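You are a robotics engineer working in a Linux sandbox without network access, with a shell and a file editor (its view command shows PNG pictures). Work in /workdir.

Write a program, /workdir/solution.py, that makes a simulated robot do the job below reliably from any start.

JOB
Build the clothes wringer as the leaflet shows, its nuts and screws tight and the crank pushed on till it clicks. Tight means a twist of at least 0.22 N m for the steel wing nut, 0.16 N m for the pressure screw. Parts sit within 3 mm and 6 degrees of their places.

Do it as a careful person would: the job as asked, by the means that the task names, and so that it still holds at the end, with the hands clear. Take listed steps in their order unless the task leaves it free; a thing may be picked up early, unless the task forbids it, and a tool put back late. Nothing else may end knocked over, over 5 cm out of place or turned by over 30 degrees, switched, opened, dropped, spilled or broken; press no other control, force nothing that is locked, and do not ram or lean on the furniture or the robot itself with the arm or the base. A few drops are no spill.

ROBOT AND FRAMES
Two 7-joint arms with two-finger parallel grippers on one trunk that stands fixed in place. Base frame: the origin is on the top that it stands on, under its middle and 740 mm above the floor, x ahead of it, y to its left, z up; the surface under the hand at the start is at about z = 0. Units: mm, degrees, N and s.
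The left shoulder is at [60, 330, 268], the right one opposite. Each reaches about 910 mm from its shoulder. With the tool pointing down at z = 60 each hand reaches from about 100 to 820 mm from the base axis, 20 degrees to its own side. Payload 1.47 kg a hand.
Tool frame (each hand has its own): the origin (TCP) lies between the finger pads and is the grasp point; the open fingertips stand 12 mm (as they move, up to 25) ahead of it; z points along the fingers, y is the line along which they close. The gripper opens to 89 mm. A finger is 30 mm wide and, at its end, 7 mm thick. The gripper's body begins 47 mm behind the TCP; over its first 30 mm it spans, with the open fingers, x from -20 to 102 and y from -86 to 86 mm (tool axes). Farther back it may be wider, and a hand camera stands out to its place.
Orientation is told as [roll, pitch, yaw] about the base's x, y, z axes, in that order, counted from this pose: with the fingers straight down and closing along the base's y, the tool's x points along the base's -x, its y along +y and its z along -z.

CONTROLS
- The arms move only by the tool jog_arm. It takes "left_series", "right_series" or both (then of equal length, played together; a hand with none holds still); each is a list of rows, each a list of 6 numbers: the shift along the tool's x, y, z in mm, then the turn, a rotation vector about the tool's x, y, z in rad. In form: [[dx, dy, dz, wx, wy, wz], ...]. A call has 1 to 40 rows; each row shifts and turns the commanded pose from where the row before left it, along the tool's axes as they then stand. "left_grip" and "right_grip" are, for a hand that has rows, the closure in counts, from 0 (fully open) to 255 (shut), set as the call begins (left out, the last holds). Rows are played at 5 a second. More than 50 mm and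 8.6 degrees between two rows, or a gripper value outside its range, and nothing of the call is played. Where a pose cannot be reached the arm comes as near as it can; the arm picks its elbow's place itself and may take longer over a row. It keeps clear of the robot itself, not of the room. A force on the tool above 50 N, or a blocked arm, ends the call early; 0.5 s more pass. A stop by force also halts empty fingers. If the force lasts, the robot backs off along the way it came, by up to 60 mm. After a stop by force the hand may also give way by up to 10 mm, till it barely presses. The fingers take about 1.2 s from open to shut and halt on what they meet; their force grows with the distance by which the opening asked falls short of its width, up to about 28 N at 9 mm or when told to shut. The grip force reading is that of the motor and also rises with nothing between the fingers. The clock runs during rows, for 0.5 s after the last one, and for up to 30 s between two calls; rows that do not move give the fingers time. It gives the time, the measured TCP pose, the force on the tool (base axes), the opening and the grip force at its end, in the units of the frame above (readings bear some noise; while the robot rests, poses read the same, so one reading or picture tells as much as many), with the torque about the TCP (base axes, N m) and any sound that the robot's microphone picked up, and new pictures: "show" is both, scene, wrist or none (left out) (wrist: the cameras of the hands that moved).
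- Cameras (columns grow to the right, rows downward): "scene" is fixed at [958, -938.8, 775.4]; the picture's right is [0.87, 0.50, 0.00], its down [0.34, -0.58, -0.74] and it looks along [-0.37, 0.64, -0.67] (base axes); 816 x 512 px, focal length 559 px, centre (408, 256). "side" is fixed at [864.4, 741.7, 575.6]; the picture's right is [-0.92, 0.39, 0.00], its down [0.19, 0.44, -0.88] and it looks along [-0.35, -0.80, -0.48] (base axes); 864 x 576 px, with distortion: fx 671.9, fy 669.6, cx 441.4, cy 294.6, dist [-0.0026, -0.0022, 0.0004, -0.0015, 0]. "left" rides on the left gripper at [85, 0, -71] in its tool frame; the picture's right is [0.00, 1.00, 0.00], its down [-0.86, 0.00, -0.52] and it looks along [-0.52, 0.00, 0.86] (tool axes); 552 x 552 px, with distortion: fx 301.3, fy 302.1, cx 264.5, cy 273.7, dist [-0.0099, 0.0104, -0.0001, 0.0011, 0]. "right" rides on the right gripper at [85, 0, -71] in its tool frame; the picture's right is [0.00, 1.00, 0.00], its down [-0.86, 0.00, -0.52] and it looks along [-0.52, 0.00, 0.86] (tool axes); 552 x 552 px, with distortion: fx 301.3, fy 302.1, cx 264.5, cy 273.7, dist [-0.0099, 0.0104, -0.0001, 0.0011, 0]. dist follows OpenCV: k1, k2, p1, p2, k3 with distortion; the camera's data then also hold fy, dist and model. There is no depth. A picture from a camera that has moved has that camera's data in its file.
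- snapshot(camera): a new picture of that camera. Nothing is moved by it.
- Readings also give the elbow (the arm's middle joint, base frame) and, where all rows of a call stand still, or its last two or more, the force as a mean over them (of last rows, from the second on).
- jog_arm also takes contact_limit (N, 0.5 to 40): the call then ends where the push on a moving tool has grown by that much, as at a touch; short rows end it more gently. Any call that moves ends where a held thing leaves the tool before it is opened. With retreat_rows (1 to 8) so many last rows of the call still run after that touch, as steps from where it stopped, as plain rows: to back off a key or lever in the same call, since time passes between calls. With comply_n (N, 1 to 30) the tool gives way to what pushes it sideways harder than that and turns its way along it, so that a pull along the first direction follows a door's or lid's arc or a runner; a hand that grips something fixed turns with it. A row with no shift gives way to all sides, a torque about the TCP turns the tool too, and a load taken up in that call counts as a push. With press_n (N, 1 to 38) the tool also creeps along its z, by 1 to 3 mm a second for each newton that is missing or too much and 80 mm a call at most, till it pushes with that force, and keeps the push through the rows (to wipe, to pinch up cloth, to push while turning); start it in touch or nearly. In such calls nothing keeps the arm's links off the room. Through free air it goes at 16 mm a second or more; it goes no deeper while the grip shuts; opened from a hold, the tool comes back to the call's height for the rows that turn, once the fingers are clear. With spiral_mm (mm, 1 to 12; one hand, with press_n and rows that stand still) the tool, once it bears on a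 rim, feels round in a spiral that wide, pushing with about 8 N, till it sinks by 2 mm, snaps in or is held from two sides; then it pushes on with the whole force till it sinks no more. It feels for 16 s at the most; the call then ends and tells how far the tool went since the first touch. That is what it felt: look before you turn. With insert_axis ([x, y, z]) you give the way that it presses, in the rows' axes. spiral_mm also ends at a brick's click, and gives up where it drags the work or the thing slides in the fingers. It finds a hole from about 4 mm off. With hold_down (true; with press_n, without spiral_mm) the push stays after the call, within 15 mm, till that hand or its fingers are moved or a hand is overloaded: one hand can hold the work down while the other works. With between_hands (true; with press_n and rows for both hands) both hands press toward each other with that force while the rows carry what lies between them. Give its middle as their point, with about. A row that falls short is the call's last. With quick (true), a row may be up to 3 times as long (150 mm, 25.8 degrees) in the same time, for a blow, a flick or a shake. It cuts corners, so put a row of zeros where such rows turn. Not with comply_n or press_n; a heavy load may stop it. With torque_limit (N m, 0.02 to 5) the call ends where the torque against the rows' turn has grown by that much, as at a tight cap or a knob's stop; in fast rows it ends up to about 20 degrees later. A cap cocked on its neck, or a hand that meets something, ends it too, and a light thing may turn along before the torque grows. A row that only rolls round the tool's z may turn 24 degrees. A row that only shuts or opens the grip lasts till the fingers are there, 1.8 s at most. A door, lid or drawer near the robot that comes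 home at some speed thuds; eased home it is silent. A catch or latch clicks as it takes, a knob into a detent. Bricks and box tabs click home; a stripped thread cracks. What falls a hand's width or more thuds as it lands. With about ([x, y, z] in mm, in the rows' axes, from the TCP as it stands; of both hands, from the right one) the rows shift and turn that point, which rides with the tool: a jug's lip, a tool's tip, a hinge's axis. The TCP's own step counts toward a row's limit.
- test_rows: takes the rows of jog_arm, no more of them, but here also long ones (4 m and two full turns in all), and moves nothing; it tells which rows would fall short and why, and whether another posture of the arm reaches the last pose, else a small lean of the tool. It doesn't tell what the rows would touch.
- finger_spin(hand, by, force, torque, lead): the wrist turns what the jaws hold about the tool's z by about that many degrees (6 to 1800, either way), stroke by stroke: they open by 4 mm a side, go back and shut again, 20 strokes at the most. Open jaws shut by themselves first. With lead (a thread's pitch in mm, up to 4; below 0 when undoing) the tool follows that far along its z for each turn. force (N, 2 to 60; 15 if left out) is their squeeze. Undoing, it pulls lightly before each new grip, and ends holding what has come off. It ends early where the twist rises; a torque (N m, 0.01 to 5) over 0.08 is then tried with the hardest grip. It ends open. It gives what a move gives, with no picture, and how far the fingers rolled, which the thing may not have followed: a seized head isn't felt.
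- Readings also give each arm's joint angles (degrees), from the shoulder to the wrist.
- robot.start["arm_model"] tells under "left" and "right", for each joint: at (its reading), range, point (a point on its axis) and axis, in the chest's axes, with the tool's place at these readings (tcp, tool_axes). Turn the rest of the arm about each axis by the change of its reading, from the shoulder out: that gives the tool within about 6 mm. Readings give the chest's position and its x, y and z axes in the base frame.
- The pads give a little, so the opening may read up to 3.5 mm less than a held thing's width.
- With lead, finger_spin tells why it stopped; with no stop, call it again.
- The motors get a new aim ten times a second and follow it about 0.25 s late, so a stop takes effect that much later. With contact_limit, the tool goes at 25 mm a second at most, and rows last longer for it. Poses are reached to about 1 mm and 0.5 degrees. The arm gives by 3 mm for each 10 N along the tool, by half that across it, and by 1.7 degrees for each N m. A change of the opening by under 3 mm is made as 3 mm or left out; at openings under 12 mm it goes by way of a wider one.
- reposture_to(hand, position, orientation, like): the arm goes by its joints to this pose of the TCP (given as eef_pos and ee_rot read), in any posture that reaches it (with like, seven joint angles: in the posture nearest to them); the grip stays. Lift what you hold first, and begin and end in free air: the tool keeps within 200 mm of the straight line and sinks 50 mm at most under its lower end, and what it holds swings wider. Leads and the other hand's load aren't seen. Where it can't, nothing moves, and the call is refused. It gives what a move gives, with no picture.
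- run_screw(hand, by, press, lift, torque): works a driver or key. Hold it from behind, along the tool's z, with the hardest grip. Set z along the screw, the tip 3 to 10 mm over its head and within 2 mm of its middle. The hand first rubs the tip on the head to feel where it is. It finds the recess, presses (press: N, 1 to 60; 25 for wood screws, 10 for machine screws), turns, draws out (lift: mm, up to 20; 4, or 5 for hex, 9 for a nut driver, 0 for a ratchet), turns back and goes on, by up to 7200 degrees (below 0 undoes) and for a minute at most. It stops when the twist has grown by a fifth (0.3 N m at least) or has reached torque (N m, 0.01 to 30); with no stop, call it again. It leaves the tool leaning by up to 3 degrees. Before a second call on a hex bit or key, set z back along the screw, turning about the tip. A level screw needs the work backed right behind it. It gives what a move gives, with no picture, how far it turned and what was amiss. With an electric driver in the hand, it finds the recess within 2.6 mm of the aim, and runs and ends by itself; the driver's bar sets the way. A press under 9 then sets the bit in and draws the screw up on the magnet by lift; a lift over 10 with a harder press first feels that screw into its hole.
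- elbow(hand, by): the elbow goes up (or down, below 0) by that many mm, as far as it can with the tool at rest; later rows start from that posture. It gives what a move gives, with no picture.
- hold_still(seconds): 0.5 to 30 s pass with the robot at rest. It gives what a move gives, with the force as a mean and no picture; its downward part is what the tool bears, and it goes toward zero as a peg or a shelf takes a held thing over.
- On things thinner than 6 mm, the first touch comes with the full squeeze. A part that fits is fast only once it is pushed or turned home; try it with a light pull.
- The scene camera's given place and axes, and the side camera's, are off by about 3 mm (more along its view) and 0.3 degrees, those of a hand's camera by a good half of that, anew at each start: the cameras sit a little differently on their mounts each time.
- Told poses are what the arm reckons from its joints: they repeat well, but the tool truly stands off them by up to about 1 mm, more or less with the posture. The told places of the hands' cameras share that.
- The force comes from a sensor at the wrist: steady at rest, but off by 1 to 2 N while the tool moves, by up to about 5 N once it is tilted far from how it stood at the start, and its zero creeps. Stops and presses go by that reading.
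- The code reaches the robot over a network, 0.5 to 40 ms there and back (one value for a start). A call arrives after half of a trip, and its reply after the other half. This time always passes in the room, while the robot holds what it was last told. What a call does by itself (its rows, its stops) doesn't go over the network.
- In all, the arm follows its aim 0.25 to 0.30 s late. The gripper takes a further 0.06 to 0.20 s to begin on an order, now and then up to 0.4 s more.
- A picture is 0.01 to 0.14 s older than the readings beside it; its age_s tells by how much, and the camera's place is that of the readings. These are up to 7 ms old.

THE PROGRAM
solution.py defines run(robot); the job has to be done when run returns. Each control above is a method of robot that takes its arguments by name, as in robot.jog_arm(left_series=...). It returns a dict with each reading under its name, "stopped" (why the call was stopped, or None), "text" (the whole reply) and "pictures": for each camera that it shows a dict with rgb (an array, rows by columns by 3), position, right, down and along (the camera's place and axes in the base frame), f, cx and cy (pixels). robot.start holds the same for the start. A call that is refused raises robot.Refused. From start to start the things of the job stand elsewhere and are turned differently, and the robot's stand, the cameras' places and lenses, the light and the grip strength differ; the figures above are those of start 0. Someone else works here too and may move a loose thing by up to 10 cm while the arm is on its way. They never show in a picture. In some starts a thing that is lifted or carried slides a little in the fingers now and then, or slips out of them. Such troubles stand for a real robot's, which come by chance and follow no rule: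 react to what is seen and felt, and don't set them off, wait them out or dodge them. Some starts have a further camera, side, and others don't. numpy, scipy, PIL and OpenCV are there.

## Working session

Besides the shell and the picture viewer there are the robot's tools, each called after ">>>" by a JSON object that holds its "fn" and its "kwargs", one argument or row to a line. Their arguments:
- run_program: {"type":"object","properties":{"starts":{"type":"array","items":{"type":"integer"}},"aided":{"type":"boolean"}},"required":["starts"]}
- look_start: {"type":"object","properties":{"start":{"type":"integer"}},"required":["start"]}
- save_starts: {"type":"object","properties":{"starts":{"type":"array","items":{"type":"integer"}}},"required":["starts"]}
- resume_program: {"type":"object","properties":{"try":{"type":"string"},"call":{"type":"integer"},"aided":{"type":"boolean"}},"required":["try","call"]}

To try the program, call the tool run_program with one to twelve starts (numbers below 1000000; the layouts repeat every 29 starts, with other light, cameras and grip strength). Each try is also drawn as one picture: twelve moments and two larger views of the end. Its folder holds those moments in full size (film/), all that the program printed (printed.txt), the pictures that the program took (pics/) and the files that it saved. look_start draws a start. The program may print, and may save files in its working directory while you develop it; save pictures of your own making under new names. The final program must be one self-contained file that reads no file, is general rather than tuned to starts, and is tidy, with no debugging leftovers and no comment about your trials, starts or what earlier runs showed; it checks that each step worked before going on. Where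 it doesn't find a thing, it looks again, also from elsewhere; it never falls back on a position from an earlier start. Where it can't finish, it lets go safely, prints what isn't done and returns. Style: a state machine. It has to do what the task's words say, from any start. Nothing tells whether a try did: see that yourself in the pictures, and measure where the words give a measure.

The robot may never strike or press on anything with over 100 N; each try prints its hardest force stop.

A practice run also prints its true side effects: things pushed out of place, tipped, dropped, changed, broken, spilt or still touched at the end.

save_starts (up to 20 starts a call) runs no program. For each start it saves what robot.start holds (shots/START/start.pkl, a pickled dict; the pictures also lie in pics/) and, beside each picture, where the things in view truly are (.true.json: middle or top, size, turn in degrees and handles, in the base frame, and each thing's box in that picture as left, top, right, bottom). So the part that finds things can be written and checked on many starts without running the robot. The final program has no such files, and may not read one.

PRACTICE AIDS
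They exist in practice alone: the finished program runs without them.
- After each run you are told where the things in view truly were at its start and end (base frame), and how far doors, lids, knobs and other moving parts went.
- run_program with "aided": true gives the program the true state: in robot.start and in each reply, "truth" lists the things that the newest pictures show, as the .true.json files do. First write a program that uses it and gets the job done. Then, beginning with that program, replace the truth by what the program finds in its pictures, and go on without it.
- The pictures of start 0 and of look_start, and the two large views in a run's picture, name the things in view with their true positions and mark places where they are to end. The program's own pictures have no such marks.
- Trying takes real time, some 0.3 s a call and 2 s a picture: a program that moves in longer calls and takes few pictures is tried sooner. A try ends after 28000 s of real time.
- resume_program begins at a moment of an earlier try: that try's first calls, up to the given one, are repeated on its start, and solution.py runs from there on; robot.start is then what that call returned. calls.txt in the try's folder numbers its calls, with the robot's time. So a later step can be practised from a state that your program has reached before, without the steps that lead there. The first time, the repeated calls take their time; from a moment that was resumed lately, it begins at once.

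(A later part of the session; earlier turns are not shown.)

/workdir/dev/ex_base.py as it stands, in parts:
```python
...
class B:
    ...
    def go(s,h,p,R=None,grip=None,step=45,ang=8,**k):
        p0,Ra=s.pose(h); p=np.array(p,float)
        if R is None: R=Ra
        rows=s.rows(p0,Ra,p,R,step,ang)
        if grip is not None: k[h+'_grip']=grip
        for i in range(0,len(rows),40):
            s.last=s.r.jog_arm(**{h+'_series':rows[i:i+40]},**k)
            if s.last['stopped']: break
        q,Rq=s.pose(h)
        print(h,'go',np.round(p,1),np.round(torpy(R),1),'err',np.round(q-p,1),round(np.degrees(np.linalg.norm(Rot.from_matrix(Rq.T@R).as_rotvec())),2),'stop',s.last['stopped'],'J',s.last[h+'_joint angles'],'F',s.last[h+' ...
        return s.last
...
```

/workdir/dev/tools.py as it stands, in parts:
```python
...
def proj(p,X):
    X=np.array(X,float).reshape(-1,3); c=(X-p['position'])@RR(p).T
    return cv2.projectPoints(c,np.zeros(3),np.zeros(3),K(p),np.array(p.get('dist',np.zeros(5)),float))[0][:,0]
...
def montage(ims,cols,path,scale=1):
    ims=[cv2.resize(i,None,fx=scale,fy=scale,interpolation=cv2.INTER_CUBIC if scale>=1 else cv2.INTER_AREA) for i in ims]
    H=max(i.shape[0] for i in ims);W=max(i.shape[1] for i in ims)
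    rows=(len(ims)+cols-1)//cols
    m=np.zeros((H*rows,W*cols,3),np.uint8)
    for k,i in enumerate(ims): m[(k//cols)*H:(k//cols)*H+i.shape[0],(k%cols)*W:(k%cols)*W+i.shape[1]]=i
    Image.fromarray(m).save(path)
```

```bash
cd /workdir/dev; cat > p10_geom.py <<'E'
import itertools
import time

import cv2
import numpy as np
from scipy import ndimage
from scipy.spatial.transform import Rotation

X, Y, Z = np.eye(3)
DOWN = np.diag([-1.0, 1.0, -1.0])


# ---------------------------------------------------------------- poses

def rot(axis, degrees):
    return Rotation.from_rotvec(np.radians(degrees) * np.asarray(axis, float)).as_matrix()


def pose(position=(0, 0, 0), rotation=None):
    result = np.eye(4)
    result[:3, 3] = position
    if rotation is not None:
        result[:3, :3] = rotation
    return result


def flat(x, y, z, yaw):
    return pose((x, y, z), rot(Z, yaw))


def inverse(t):
    return pose(-t[:3, :3].T @ t[:3, 3], t[:3, :3].T)


def apply(t, points):
    return np.asarray(points, float) @ t[:3, :3].T + t[:3, 3]


def shifted(t, offset):
    return pose(t[:3, 3] + offset, t[:3, :3])


def twist(step):
    """The pose for a small shift (mm) and turn (rad)."""
    return pose(step[:3], Rotation.from_rotvec(step[3:]).as_matrix())


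def untwist(t):
    return np.r_[t[:3, 3], Rotation.from_matrix(t[:3, :3]).as_rotvec()]


def yaw_of(t):
    return float(np.degrees(np.arctan2(t[1, 0], t[0, 0])))


def tilt_of(t):
    return float(np.degrees(np.arccos(np.clip(t[2, 2], -1, 1))))


def wrap(degrees, period=360.0):
    return (degrees + period / 2) % period - period / 2


def gap(a, b):
    """Distance (mm) and angle (degrees) between two poses."""
    step = untwist(inverse(a) @ b)
    return float(np.linalg.norm(step[:3])), float(np.degrees(np.linalg.norm(step[3:])))


def unit(v):
    v = np.asarray(v, float)
    return v / np.maximum(np.linalg.norm(v, axis=-1, keepdims=True), 1e-9)
E
cat > p20_shape.py <<'E'
# ---------------------------------------------------------------- solid models

class Prism:
    """A convex outline, drawn in the two axes that follow `axis`, pulled out along it."""

    def __init__(self, outline, axis, low, high, paint=None):
        outline = np.asarray(outline, float)
        side = np.roll(outline, -1, 0) - outline
        if np.sum(outline[:, 0] * side[:, 1] - outline[:, 1] * side[:, 0]) < 0:
            outline = outline[::-1]
            side = np.roll(outline, -1, 0) - outline
        self.along, self.across = np.eye(3)[axis], np.eye(3)[[(axis + 1) % 3, (axis + 2) % 3]]
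        self.low, self.high, self.paint = min(low, high), max(low, high), paint
        self.ring = outline @ self.across
        self.walls = unit(np.c_[side[:, 1], -side[:, 0]]) @ self.across
        self.normals = np.vstack([self.walls, -self.along, self.along])
        self.offsets = np.r_[np.sum(self.walls * self.ring, 1), -self.low, self.high]
        self.corners = np.vstack([self.ring + self.along * self.low, self.ring + self.along * self.high])

    def edges(self, spacing):
        """Rows of point, tangent and the normals of the two faces that meet there."""
        count = len(self.ring)
        for i in range(count):
            j = (i + 1) % count
            yield self.line(i, i + count, self.walls[i - 1], self.walls[i], spacing)
            yield self.line(i, j, self.walls[i], -self.along, spacing)
            yield self.line(i + count, j + count, self.walls[i], self.along, spacing)

    def line(self, i, j, first, second, spacing):
        a, b = self.corners[i], self.corners[j]
        length = np.linalg.norm(b - a)
        count = max(1, int(round(length / min(spacing, max(length / 5, 1.5)))))
        points = a + np.outer((np.arange(count) + 0.5) / count, b - a)
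        return np.hstack([points, np.tile(np.r_[unit(b - a), first, second], (count, 1))])

    def outline(self, eye, spacing):
        return np.zeros((0, 12))


class Cylinder(Prism):
    def __init__(self, centre, radius, axis, low, high, paint=None, rims=(True, True)):
        angles = np.arange(16) * np.pi / 8
        super().__init__(np.asarray(centre) + radius * np.c_[np.cos(angles), np.sin(angles)], axis, low, high, paint)
        self.centre, self.radius, self.rims = np.asarray(centre, float) @ self.across, radius, rims

    def edges(self, spacing):
        for height, sign, shown in zip((self.low, self.high), (-1, 1), self.rims):
            if shown:
                yield circle(self.centre + self.along * height, self.radius, self.along * sign, self.across)

    def outline(self, eye, spacing):
        """The two lines along which the round wall turns away from the eye."""
        toward = eye - self.centre - self.along * (eye @ self.along)
        sine = min(self.radius / max(np.linalg.norm(toward), 1e-6), 0.999)
        toward = unit(toward)
        length = self.high - self.low
        count = max(2, int(round(length / min(spacing, max(length / 5, 1.5)))))
        heights = self.low + (np.arange(count) + 0.5) / count * length
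        rows = []
        for sign in (-1, 1):
            out = toward * sine + sign * np.cross(self.along, toward) * np.sqrt(1 - sine ** 2)
            points = self.centre + out * self.radius + np.outer(heights, self.along)
            rows.append(np.hstack([points, np.tile(np.r_[self.along, out, toward], (count, 1))]))
        return np.vstack(rows)


def circle(centre, radius, normal, across, hole=False):
    count = int(np.clip(radius * 3, 12, 24))
    angles = (np.arange(count) + 0.5) * 2 * np.pi / count
    out = np.c_[np.cos(angles), np.sin(angles)] @ across
    face = np.tile(normal, (count, 1))
    return np.hstack([centre + radius * out, np.cross(face, out), face if hole else out, face])


def box(xs, ys, zs, paint=None):
    return Prism([(xs[0], ys[0]), (xs[1], ys[0]), (xs[1], ys[1]), (xs[0], ys[1])], 2, zs[0], zs[1], paint)


def hole(x, y, z, radius):
    return circle(np.array([x, y, z], float), radius, Z, np.eye(3)[:2], hole=True)


class Shape:
    """A union of convex solids, with points along its true edges."""

    def __init__(self, solids, marks=(), spacing=8.0, hidden=()):
        self.solids, self.spacing, self.drawn = list(solids) + list(hidden), spacing, list(solids)
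        self.normals = np.vstack([s.normals for s in self.solids])
        self.offsets = np.concatenate([s.offsets for s in self.solids])
        self.starts = np.cumsum([0] + [len(s.offsets) for s in self.solids[:-1]])
        self.corners = np.vstack([s.corners for s in self.solids])
        self.low, self.high = self.corners.min(0), self.corners.max(0)
        rows = np.vstack([np.zeros((0, 12))] + [edge for s in self.drawn for edge in s.edges(spacing)])
        filled = sum(self.contains(rows[:, :3] + 0.4 * (a * rows[:, 6:9] + b * rows[:, 9:]), 0.0).astype(int)
                     for a, b in ((1, 1), (1, -1), (-1, 1)))
        concave = filled == 2
        rows[concave, 6:] = np.tile(rows[concave, 6:9], 2)
        self.rows = np.vstack([rows[filled % 2 == 0], *marks])

    def depth(self, points):
        """How far each point lies outside the shape, by the nearest face plane; negative inside."""
        return np.maximum.reduceat(points @ self.normals.T - self.offsets, self.starts, axis=1).min(1)

    def contains(self, points, margin):
        return self.depth(points) < margin

    def blocks(self, eye, points, margin=-0.25):
        """Whether the shape, grown by the margin, stands between the eye and each point."""
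        rate = (points - eye) @ self.normals.T
        room = self.offsets + margin - self.normals @ eye
        cross = room / np.where(np.abs(rate) < 1e-9, 1e-9, rate)
        enter = np.maximum.reduceat(np.where(rate <= -1e-9, cross, 0.0), self.starts, axis=1)
        leave = np.minimum.reduceat(np.where(rate > -1e-9, cross, 1.0), self.starts, axis=1)
        return (enter < np.minimum(leave, 1.0)).any(1)

    def seen(self, eye):
        """Points and tangents of the edges that face an eye given in the shape's own axes."""
        rows = np.vstack([self.rows] + [s.outline(eye, self.spacing) for s in self.drawn])
        sight = unit(eye - rows[:, :3])
        facing = np.maximum(np.sum(sight * rows[:, 6:9], 1), np.sum(sight * rows[:, 9:], 1))
        rows = rows[facing > 0.08]
        rows = rows[~self.blocks(eye, rows[:, :3])]
        return rows[:, :3], rows[:, 3:6]
E
cat > mfit.py <<'E'
# offline measuring tool
exec(open('/workdir/dev/p10_geom.py').read()); exec(open('/workdir/dev/p20_shape.py').read())
import pickle
from tools import montage
class V:
    def __init__(s,shot):
        p=shot['pic']; s.h=shot['cam']; s.rgb=p['rgb']; s.p=p; s.read=shot['read']
        u,_,vt=np.linalg.svd(np.array([p['right'],p['down'],p['along']]).T)
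        s.T0=pose(p['position'],u@vt); s.T=s.T0
        s.im=cv2.GaussianBlur(np.sqrt(s.rgb.astype(np.float32)*255),(0,0),0.8)
        g=cv2.GaussianBlur(s.rgb,(0,0),1.5).max(2)
        s.width=s.read[s.h+'_grip_width']
    def proj(s,P,T=None):
        c=apply(inverse(s.T if T is None else T),P); x,y=c[:,0]/c[:,2],c[:,1]/c[:,2]; k1,k2,p1,p2,k3=s.p['dist']; r=x*x+y*y; f=1+r*(k1+r*(k2+r*k3))
        return np.c_[s.p['f']*(x*f+2*p1*x*y+p2*(r+2*x*x))+s.p['cx']-.5, s.p['fy']*(y*f+p1*(r+2*y*y)+2*p2*x*y)+s.p['cy']-.5],c[:,2]
CAM=pose((85,0,-71),np.array([[0,1,0],[-.8557,0,-.5175],[-.5175,0,.8557]]).T)
def fingers(w):
    tip=12+13*np.sqrt(max(0,1-(w/89)**2))
    return Shape([box((-17,17),(s*w/2,s*(w/2+14)),(-60,tip)) for s in (1,-1)]+[box((-28,28),(-90,90),(-150,-42))])
def search(v,uv,n,r):
    t=np.arange(-r-1,r+1.01,.5); tg=np.c_[-n[:,1],n[:,0]]
    prof=0
    for o in (-1,0,1):
        q=((uv+o*tg)[:,None]+t[None,:,None]*n[:,None]).astype(np.float32)
        prof=prof+cv2.remap(v.im,q[...,0],q[...,1],cv2.INTER_LINEAR)/3
    g=np.linalg.norm(prof[:,2:]-prof[:,:-2],axis=2); t=t[1:-1]
    pk=(g[:,1:-1]>=g[:,:-2])&(g[:,1:-1]>g[:,2:])
    sc=np.where(pk,g[:,1:-1]*np.exp(-.5*(t[1:-1]/(r*.8))**2),0); i=sc.argmax(1); k=np.arange(len(uv))
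    a,b,c=g[k,i],g[k,i+1],g[k,i+2]
    return t[i+1]+.25*(a-c)/np.minimum(a-2*b+c,-1e-6), np.where(sc.max(1)>0,b,0)
def visible(v,shape,T,others=()):
    P,D=shape.seen(apply(inverse(T),v.T[:3,3])); Pw=apply(T,P); Dw=D@T[:3,:3].T
    uv,z=v.proj(Pw); ok=(z>30)&(uv.min(1)>6)&(uv.max(1)<545)
    for sh,To,m in [(fingers(v.width),v.T@inverse(CAM),2.5)]+[(a,b,.5) for a,b in others]:
        ok&=~sh.blocks(apply(inverse(To),v.T[:3,3]),apply(inverse(To),Pw),m)
    d=v.proj(Pw+Dw*.5)[0]-uv; ok&=np.linalg.norm(d,axis=1)*z/v.p['f']>.12; d=unit(d)
    return P[ok],uv[ok],np.c_[-d[ok,1],d[ok,0]]
def draw(v,items,scale=3,margin=15,flip=True):
    im=cv2.resize(v.rgb,None,fx=scale,fy=scale,interpolation=cv2.INTER_CUBIC); al=[]
    for sh,T in items:
        P,uv,n=visible(v,sh,T); al.append(uv)
        for u in uv: cv2.circle(im,tuple(((u+.5)*scale*8-4).round().astype(int)),9,(255,0,255),-1,cv2.LINE_AA,3)
    al=np.vstack(al)
    if len(al): 
        a=np.maximum((al.min(0)-margin)*scale,0).astype(int); b=((al.max(0)+margin)*scale).astype(int); im=im[a[1]:b[1],a[0]:b[0]]
    return im[::-1,::-1].copy() if flip else im
def carry(s0,s1,P):
    # move points on the edges of s0 to the matching places of s1: affine map of the solid that holds them
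    out=P.copy(); dep=np.maximum.reduceat(P@s0.normals.T-s0.offsets,s0.starts,axis=1)
    near=np.abs(P@s0.normals.T-s0.offsets)<.05; cnt=np.add.reduceat(near,s0.starts,axis=1)
    own=(np.where(dep<.5,cnt+.5-np.abs(dep),-np.abs(dep))).argmax(1)
    for k,(a,b) in enumerate(zip(s0.solids,s1.solids)):
        m=own==k
        if m.any() and not np.allclose(a.corners,b.corners):
            A=np.linalg.lstsq(np.c_[a.corners,np.ones(len(a.corners))],b.corners,rcond=None)[0]; out[m]=np.c_[P[m],np.ones(m.sum())]@A
    if getattr(s0,'mk',None) is not None and len(s0.mk):
        d=np.linalg.norm(P[:,None]-s0.mk[None,:,:3],axis=2); m=d.min(1)<1e-6; out[m]=s1.mk[d.argmin(1)[m],:3]
    return out
def fit(views,build,par,free,T,dofs=(0,1,5),cam=None,freecam=False,radii=(6,5,4,3,2,2,1.5,1.5),others=(),sv=.25):
    par=dict(par); hs=sorted(set(v.h for v in views)); 
    for v in views:
        if not hasattr(v,'e'): v.e=np.zeros(6)
    for r in radii:
        s0=build(**par); ss=[build(**{**par,k:par[k]+.1}) for k in free]
        n0=len(free)+6; N=n0+6*len(hs)+6*len(views); H=np.zeros((N,N)); g=np.zeros(N); res=[]
        for vi,v in enumerate(views):
            v.T=v.T0@twist(cam[v.h])@twist(v.e)
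            P,uv,n=visible(v,s0,T,others)
            if len(P)<3: continue
            d,st=search(v,uv,n,r); w=np.clip((st-3)/12,0,1)*np.clip(1-(d/(r+.5))**2,0,1)**2/(.6**2)/(1+(d/max(.5,r/3))**2)
            J=np.zeros((len(P),N)); f=lambda Pw,Tc=None: np.sum((v.proj(Pw,Tc)[0]-uv)*n,1)
            for k,s1 in enumerate(ss): J[:,k]=f(apply(T,carry(s0,s1,P)))/.1
            for k in range(6):
                e=np.zeros(6); e[k]=1e-4
                J[:,len(free)+k]=f(apply(T@twist(e),P))/1e-4
                J[:,n0+6*hs.index(v.h)+k]=J[:,n0+6*len(hs)+6*vi+k]=f(apply(T,P),v.T@twist(e))/1e-4
            H+=J.T@(J*w[:,None]); g+=J.T@(w*d); res.append(d[st>8])
        pr=np.r_[[1/4.]*len(free),[1e-3 if k in dofs else 1e12 for k in range(6)],np.tile([.25]*3+[1/.004**2]*3 if freecam else [1e12]*6,len(hs)),np.tile([1/sv**2]*3+[1/(sv*.003)**2]*3,len(views))]
        x0=np.r_[np.zeros(n0),np.concatenate([cam[h]*freecam for h in hs]),np.concatenate([v.e for v in views])]
        x=np.linalg.solve(H+np.diag(pr),g-pr*x0)
        for k,nm in enumerate(free): par[nm]+=x[k]
        T=T@twist(x[len(free):n0])
        for k,h in enumerate(hs): cam[h]=cam[h]+x[n0+6*k:n0+6*k+6]
        for k,v in enumerate(views): v.e=v.e+x[n0+6*len(hs)+6*k:][:6]
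    for v in views: v.T=v.T0@twist(cam[v.h])@twist(v.e)
    print({k:round(float(par[k]),2) for k in free}); print('pose',np.round(T[:3,3],2),round(yaw_of(T),2),round(tilt_of(T),2),'med res',np.median(np.abs(np.concatenate(res))).round(2))
    return par,T
def S(solids,marks=(),spacing=5):
    s=Shape(solids,marks,spacing); s.mk=np.vstack(marks) if len(marks) else None; return s
E
cat > m_frame.py <<'E'
from mfit import *
VS=[V(s) for s in pickle.load(open('../runs/005_start0/shots.pkl','rb'))]
def frame(bx=140,by=75,bz=10,px=120,pt=12,sl=12,lo=30,top=172,floor=50,rl=80,ri=26,ro=30,rz=14,wy=72,wz=58,wt=7,we=52,wb=20,piny=62,pinr=3,pinz=70,sy=21,sr=3,sz=208):
    so=[box((-bx,bx),(-by,by),(0,bz))]
    for a in (1,-1):
        so.append(box((-rl,rl),(a*ri,a*ro),(bz,rz)))
        xs=(a*px-pt,a*px+pt)
        so.append(box(xs,(-sl,sl),(bz,floor)))
        so.append(Cylinder((a*px,-a*sy),sr,2,top,sz))
        for b in (1,-1):
            so.append(box(xs,(b*sl,b*lo),(bz,top)))
            so.append(Prism([(b*lo,wz),(b*wy,wz),(b*wy,we),(b*lo,wb)],0,a*px-wt,a*px+wt))
            so.append(Cylinder((a*px,b*piny),pinr,2,wz,pinz))
    return S(so)
import inspect
defaults=lambda f:{k:v.default for k,v in inspect.signature(f).parameters.items()}
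if __name__=='__main__':
    T=flat(462,-173,0,94)
    montage([draw(VS[i],[(frame(),T)],2.5) for i in (7,9,5)],3,'../pics/m.png')
E
python3 m_frame.py
```

```text
(no output)
```

View /workdir/pics/m.png

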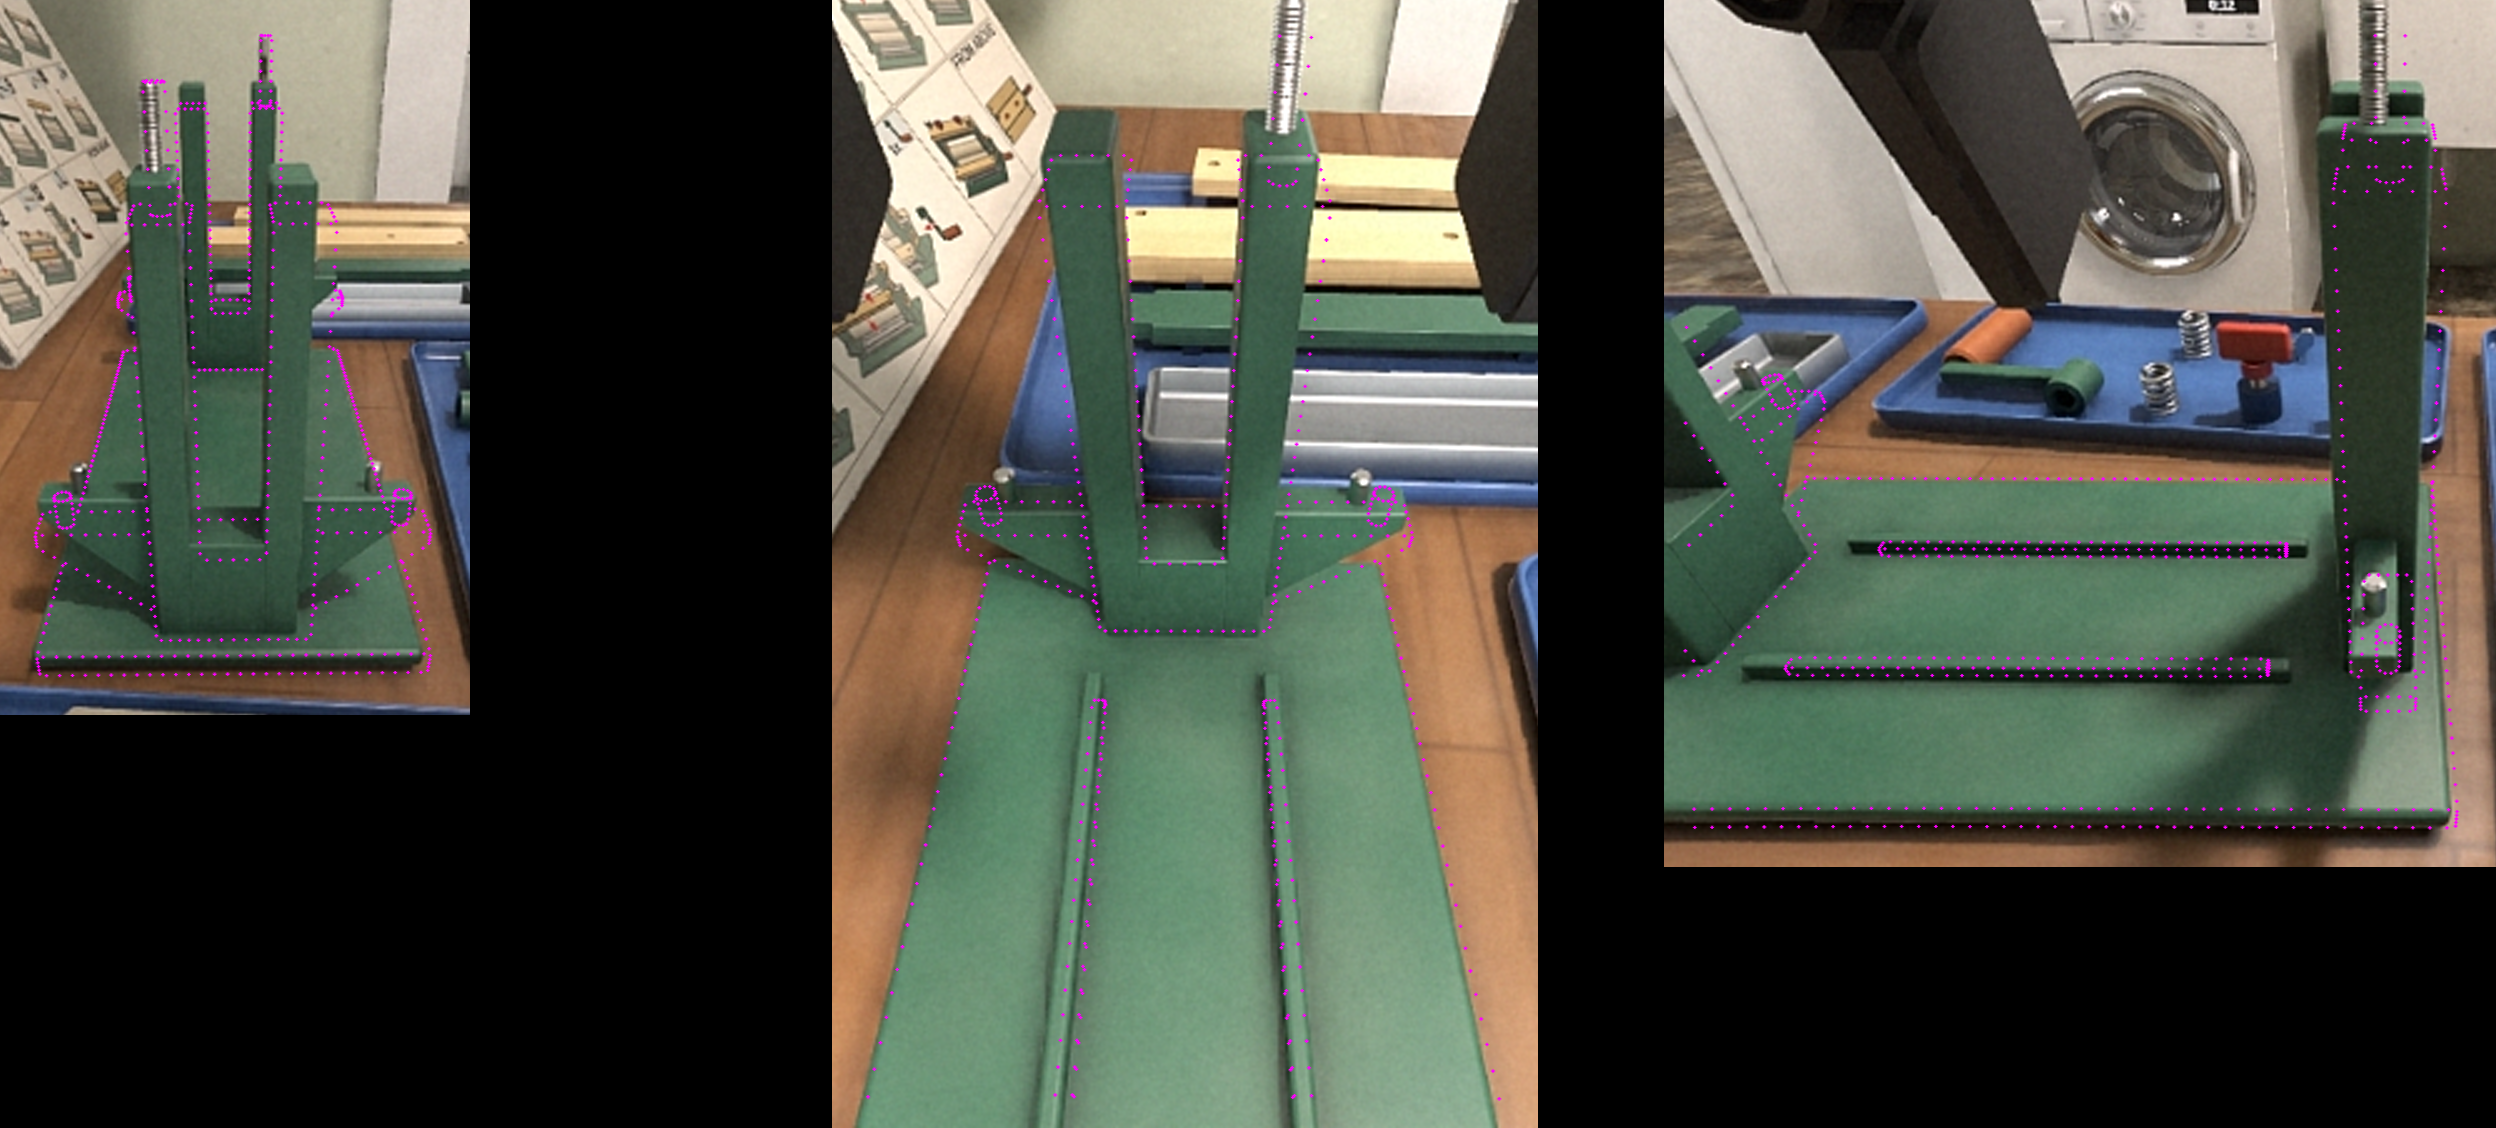

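```bash
cd /workdir/dev; cat > m2.py <<'E'
from m_frame import *
par=defaults(frame); par.update(top=182,wz=65,we=60,wb=27,piny=55,pinz=76,rl=90,lo=28,wy=70,sy=20,ri=27,ro=31)
cam={'left':np.zeros(6),'right':np.zeros(6)}
vs=[VS[i] for i in list(range(14))+[40]]
T=flat(462,-173,0,94)
t=time.time()
par,T=fit(vs,frame,par,[],T,cam=cam,freecam=True,radii=(6,5,4))
fr=[k for k in par if k not in('sz',)]
par,T=fit(vs,frame,par,fr,T,cam=cam,freecam=True,radii=(4,4,3,3,2,2,2,1.5,1.5))
print(time.time()-t,{h:np.round(c*[1,1,1,57.3,57.3,57.3],2) for h,c in cam.items()})
print(np.round([v.e*[1,1,1,57.3,57.3,57.3] for v in vs],2).std(0))
pickle.dump((par,T,cam),open('frame.pkl','wb'))
montage([draw(VS[i],[(frame(**par),T)],2.2) for i in (8,9,5)],3,'../pics/m.png')
E
python3 m2.py
```

```text
{}
pose [ 461.72 -172.98    0.  ] 93.95 0.0 med res 0.89
{'bx': 140.47, 'by': 74.46, 'bz': 7.46, 'px': 118.73, 'pt': 11.6, 'sl': 13.03, 'lo': 26.77, 'top': 180.66, 'floor': 51.93, 'rl': 89.9, 'ri': 27.53, 'ro': 30.94, 'rz': 13.29, 'wy': 68.05, 'wz': 67.85, 'wt': 5.85, 'we': 62.17, 'wb': 20.95, 'piny': 53.48, 'pinr': 2.53, 'pinz': 78.06, 'sy': 19.8, 'sr': 2.49}
pose [ 461.46 -172.95    0.  ] 93.66 0.0 med res 0.39
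8.538925170898438 {'left': array([-2.02, -1.11, -0.25,  0.12,  0.17,  0.55]), 'right': array([-1.59, -0.39,  2.61,  0.05,  0.14,  0.  ])}
[0.17969604 0.54268305 0.52176197 0.06082397 0.03767699 0.0334664 ]
```

View /workdir/pics/m.png

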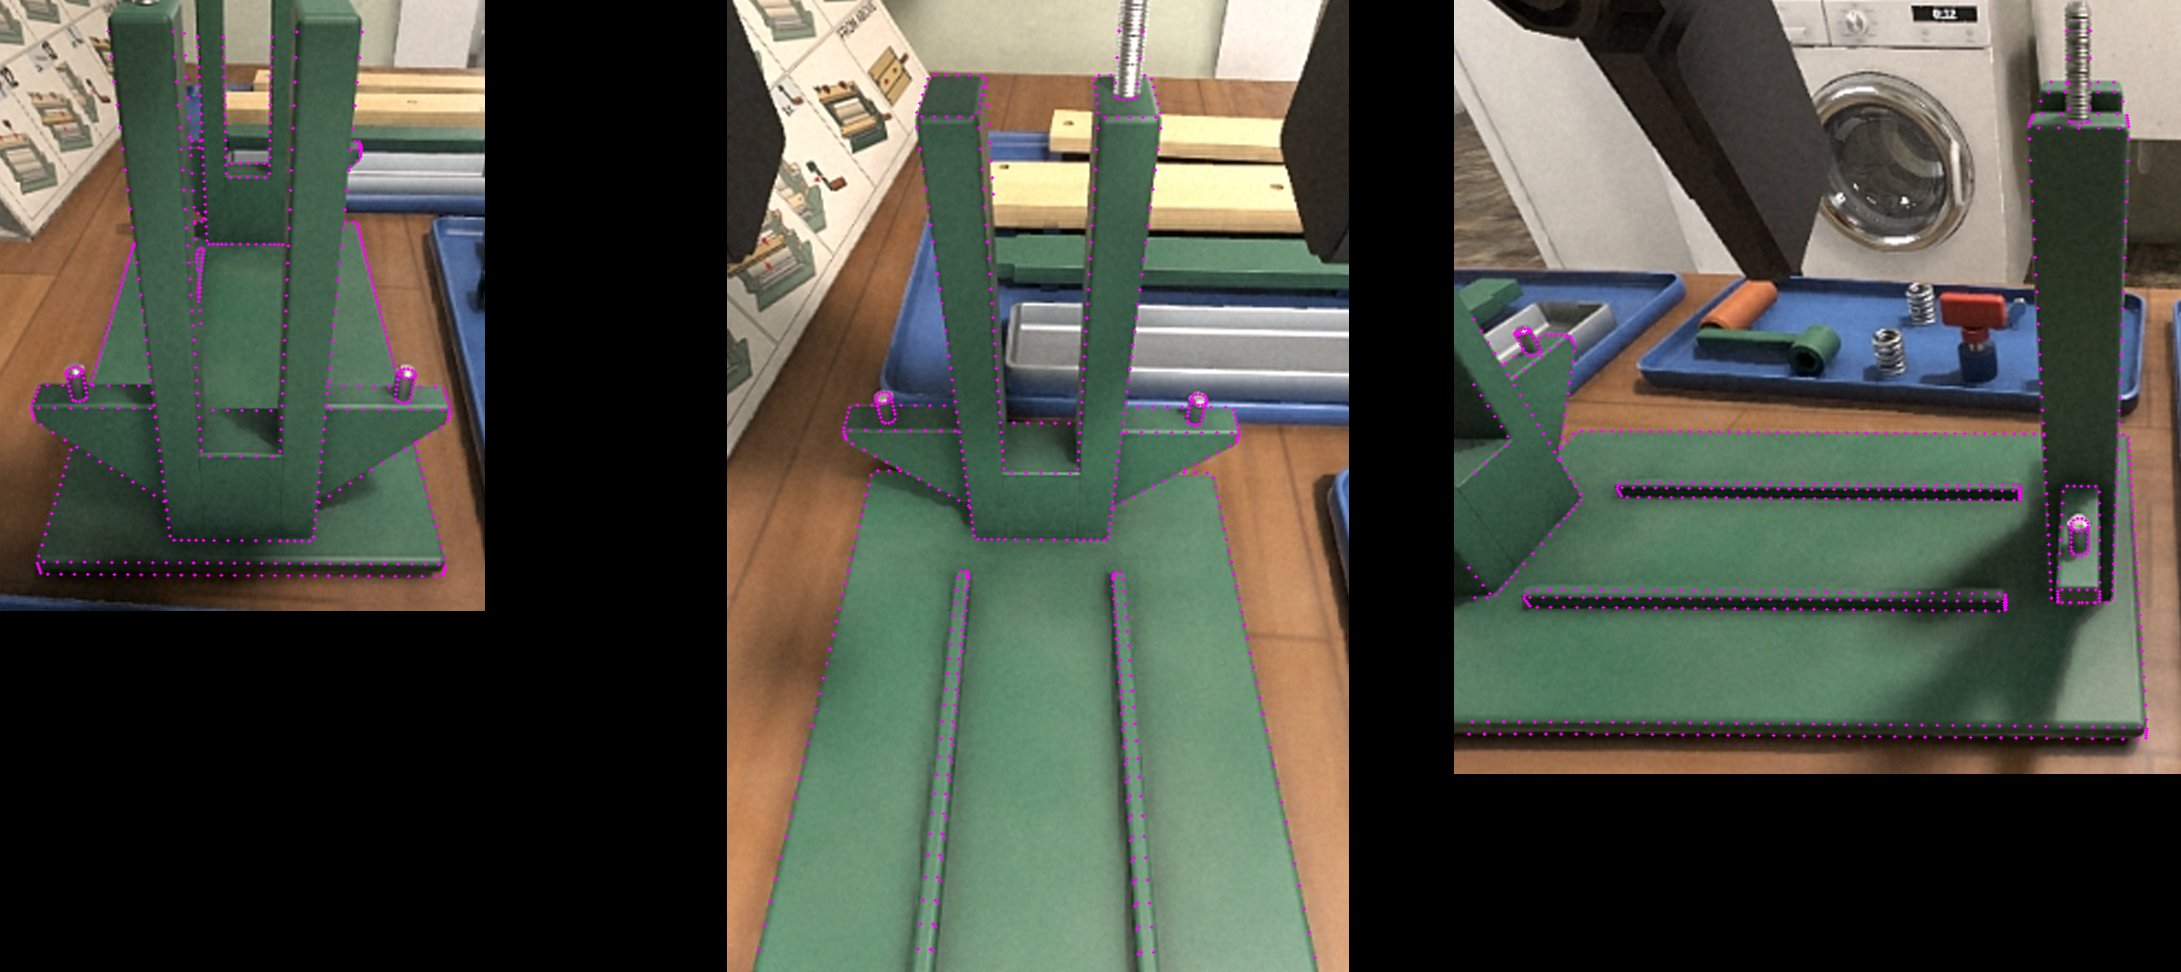

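```bash
cd /workdir/dev; cat > m3.py <<'E'
from m_frame import *
fpar,FT,cam=pickle.load(open('frame.pkl','rb'))
cam['left']=np.zeros(6)
def beam(L=130,W=27,H=8,hx=118.5,hy=19.8,hr=3.5,sx=60,sr=4):
    return S([box((-L,L),(-W,W),(-H,H))],[hole(a*hx,-a*hy,H,hr) for a in (1,-1)]+[hole(a*sx,0,H,sr) for a in (1,-1)])
def board(L=130,W=22,H=6,hx=118.5,hy=0,hr=3.5):
    return S([box((-L,L),(-W,W),(-H,H))],[hole(a*hx,hy,H,hr) for a in (1,-1)])
def bar(L=130,W=16,H=6,l=105,w=12):
    return S([box((-l,l),(-W,W),(-H,H)),box((l,L),(-w,w),(-H,H)),box((-L,-l),(-w,w),(-H,H))])
def pan(L=104,W=25,H=10,t=1.5):
    return S([box((-L,L),(W-t,W),(-H,H)),box((-L,L),(-W,t-W),(-H,H)),box((L-t,L),(t-W,W-t),(-H,H)),box((-L,t-L),(t-W,W-t),(-H,H))])
def plain(L=136,l=100,R=20,r=4.5):
    return S([Cylinder((0,0),R,0,-l,l),Cylinder((0,0),r,0,l,L),Cylinder((0,0),r,0,-L,-l)])
def crol(L0=136,L1=163,l=100,R=20,r=4.5,fr=15,f1=105,b0=107,b1=130,br=12):
    so=[Cylinder((0,0),R,0,-l,l),Cylinder((0,0),r,0,b1,L1),Cylinder((0,0),r,0,-L0,-b1)]
    for a in (1,-1): so+=[Cylinder((0,0),fr,0,a*l,a*f1),Cylinder((0,0),br,0,a*b0,a*b1)]
    return S(so)
def bearing(a=16.5,b=19,H=10,ai=13,bi=12,c=5.5,cz=-2):
    so=[box((-a,a),(-c,c),(-H,cz))]
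    for s in (1,-1):
        so.append(box((-ai,ai),(s*c,s*bi),(-H,H)))
        for t in (1,-1): so.append(box((t*ai,t*a),(s*c,s*b),(-H,H)))
    return S(so,spacing=3)
def saddle(a=16.5,b=19,H=14,ai=13,bi=12,top=2,pr=4,pz=14):
    return S([box((-ai,ai),(-bi,bi),(-H,top)),Cylinder((0,0),pr,2,top,pz)]+[box((t*ai,t*a),(-b,b),(-H,top)) for t in (1,-1)],spacing=3)
def crank(hr=11,h0=-22,h1=5,aw=7,a0=-5,a1=5,al=82,R=75,gr=11,g1=68):
    return S([Cylinder((0,0),hr,0,h0,h1),box((a0,a1),(hr,al),(-aw,aw)),Cylinder((R,0),gr,0,a1,g1)],spacing=4)
def screw(L=18,W=4,z0=35,z1=51,cr=8,c0=28,sr=4,hr=9,hz=18):
    return S([box((-L,L),(-W,W),(z0,z1)),Cylinder((0,0),cr,2,c0,z0),Cylinder((0,0),sr,2,hz,c0),Cylinder((0,0),hr,2,0,hz)],spacing=3)
def nut(R=8,h=8,hr=3,w=1.5,a=18,z1=20,b=13,zo=12,i=5):
    return S([Cylinder((0,0),R,2,0,h)]+[Prism([(3,s*R),(zo,s*a),(z1,s*a),(z1,s*b),(h,s*i)],1,-w,w) for s in (1,-1)],[hole(0,0,h,hr)],spacing=2)
def spring(R=9,h=24,r=6.5):
    return S([Cylinder((0,0),R,2,0,h)],[hole(0,0,h,r)],spacing=3)
out=[]
def do(name,f,ids,T,fixed=(),dofs=(0,1,5),freecam=False,show=None,scale=3,radii=(7,6,5,4,3,2,2,1.5),**init):
    print('==',name); vs=[VS[i] for i in ids]; par={**defaults(f),**init}
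    _,T=fit(vs,f,par,[],T,dofs,cam=cam,freecam=freecam,radii=(7,5,4),sv=.1)
    par,T=fit(vs,f,par,[k for k in par if k not in fixed],T,dofs,cam=cam,freecam=freecam,radii=radii[2:],sv=.3)
    for i in (show or ids[:2]): out.append(draw(VS[i],[(f(**par),T)],scale,8))
    return par,T
if __name__=='__main__':
    do('beam',beam,[33,34,35,36,37,38],flat(530,183,22,2),('H',),freecam=True,show=[37],scale=1.5); print(cam['left'])
    do('board',board,[33,34,37],flat(569,269,22,-2),('H',),show=[37],scale=1.5)
    do('bar',bar,[33,34,35,36,37,38],flat(532,114,20,2),('H',),show=[37],scale=1.5)
    do('pan',pan,[33,34,35,36,38],flat(535,45,14,2),('H',),show=[36],scale=1.5)
    do('plain',plain,[26,27,28,31,30,10],flat(525,-376,24,0),show=[27],scale=1.5)
    do('crol',crol,[26,27,28,31,30,10],flat(511.5,-448,24,0),show=[27],scale=1.5)
    do('bearing',bearing,[22,23,29,27,30],flat(640,-515,14,90),('H',),show=[22,23],scale=4)
    do('saddle',saddle,[24,25,29,30],flat(508,-512,18,50),('H',),show=[24,25],scale=4)
    do('screw',screw,[14,20,21,8,5],flat(603,-279,4,88),show=[14,8],scale=4)
    do('nut',nut,[14,20,21,8],flat(661,-281,4,88),show=[14,8],scale=5)
    do('spring',spring,[15,19,39],flat(665,-169,4,88),dofs=(0,1),show=[15,39],scale=5)
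    montage(out,4,'../pics/m.png')
E
python3 m3.py | grep -v '^{}'
```

```text
== beam
pose [530.21 184.07  22.  ] 2.05 0.0 med res 0.19
{'L': 130.3, 'W': 27.21, 'hx': 118.22, 'hy': 20.09, 'hr': 3.44, 'sx': 58.07, 'sr': 4.28}
pose [530.03 184.32  22.  ] 2.03 0.0 med res 0.09
[ 4.90110569e-01  2.20491551e-01  2.26154150e+00 -3.68620792e-04
 -5.74012406e-05  3.74147319e-03]
== board
pose [568.73 269.72  22.  ] -1.68 0.0 med res 0.26
{'L': 130.0, 'W': 21.96, 'hx': 118.1, 'hy': 0.02, 'hr': 3.6}
pose [568.84 269.76  22.  ] -1.68 0.0 med res 0.14
== bar
pose [532.38 115.13  20.  ] 2.03 0.0 med res 0.32
{'L': 129.54, 'W': 16.0, 'l': 104.83, 'w': 12.34}
pose [532.48 115.21  20.  ] 2.04 0.0 med res 0.24
== pan
pose [534.47  45.34  14.  ] 1.97 0.0 med res 0.91
{'L': 103.05, 'W': 24.71, 't': 0.9}
pose [534.36  45.39  14.  ] 2.04 0.0 med res 0.51
== plain
pose [ 524.58 -376.55   24.  ] -0.01 0.0 med res 0.45
{'L': 134.99, 'l': 99.2, 'R': 19.83, 'r': 4.91}
pose [ 524.5  -376.55   24.  ] 0.02 0.0 med res 0.16
== crol
pose [ 511.03 -448.     24.  ] -0.02 0.0 med res 0.45
{'L0': 135.47, 'L1': 161.49, 'l': 98.99, 'R': 19.89, 'r': 4.82, 'fr': 13.81, 'f1': 104.44, 'b0': 106.83, 'b1': 128.83, 'br': 12.11}
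pose [ 510.95 -447.93   24.  ] -0.02 0.0 med res 0.23
== bearing
pose [ 639.71 -515.46   14.  ] 90.23 0.0 med res 1.16
{'a': 15.87, 'b': 18.13, 'ai': 12.68, 'bi': 11.88, 'c': 6.09, 'cz': -0.72}
pose [ 639.45 -515.82   14.  ] 90.04 0.0 med res 0.32
== saddle
pose [ 507.98 -512.94   18.  ] 50.19 0.0 med res 1.01
{'a': 16.38, 'b': 18.54, 'ai': 12.69, 'bi': 12.56, 'top': 0.26, 'pr': 4.0, 'pz': 11.51}
pose [ 507.69 -512.82   18.  ] 49.76 0.0 med res 0.26
== screw
pose [ 603.34 -279.52    4.  ] 87.74 0.0 med res 2.03
{'L': 17.18, 'W': 3.49, 'z0': 32.14, 'z1': 48.84, 'cr': 7.94, 'c0': 24.54, 'sr': 4.67, 'hr': 10.89, 'hz': 17.33}
pose [ 602.82 -279.99    4.  ] 88.16 0.0 med res 0.38
== nut
pose [ 660.73 -281.49    4.  ] 87.07 0.0 med res 0.74
{'R': 7.87, 'h': 8.02, 'hr': 3.11, 'w': 1.77, 'a': 17.36, 'z1': 17.8, 'b': 11.47, 'zo': 6.79, 'i': 5.26}
pose [ 660.7  -281.74    4.  ] 88.16 0.0 med res 0.26
== spring
pose [ 664.96 -168.79    4.  ] 88.0 0.0 med res 1.26
{'R': 8.11, 'h': 22.61, 'r': 6.41}
pose [ 664.85 -168.58    4.  ] 88.0 0.0 med res 0.58
```

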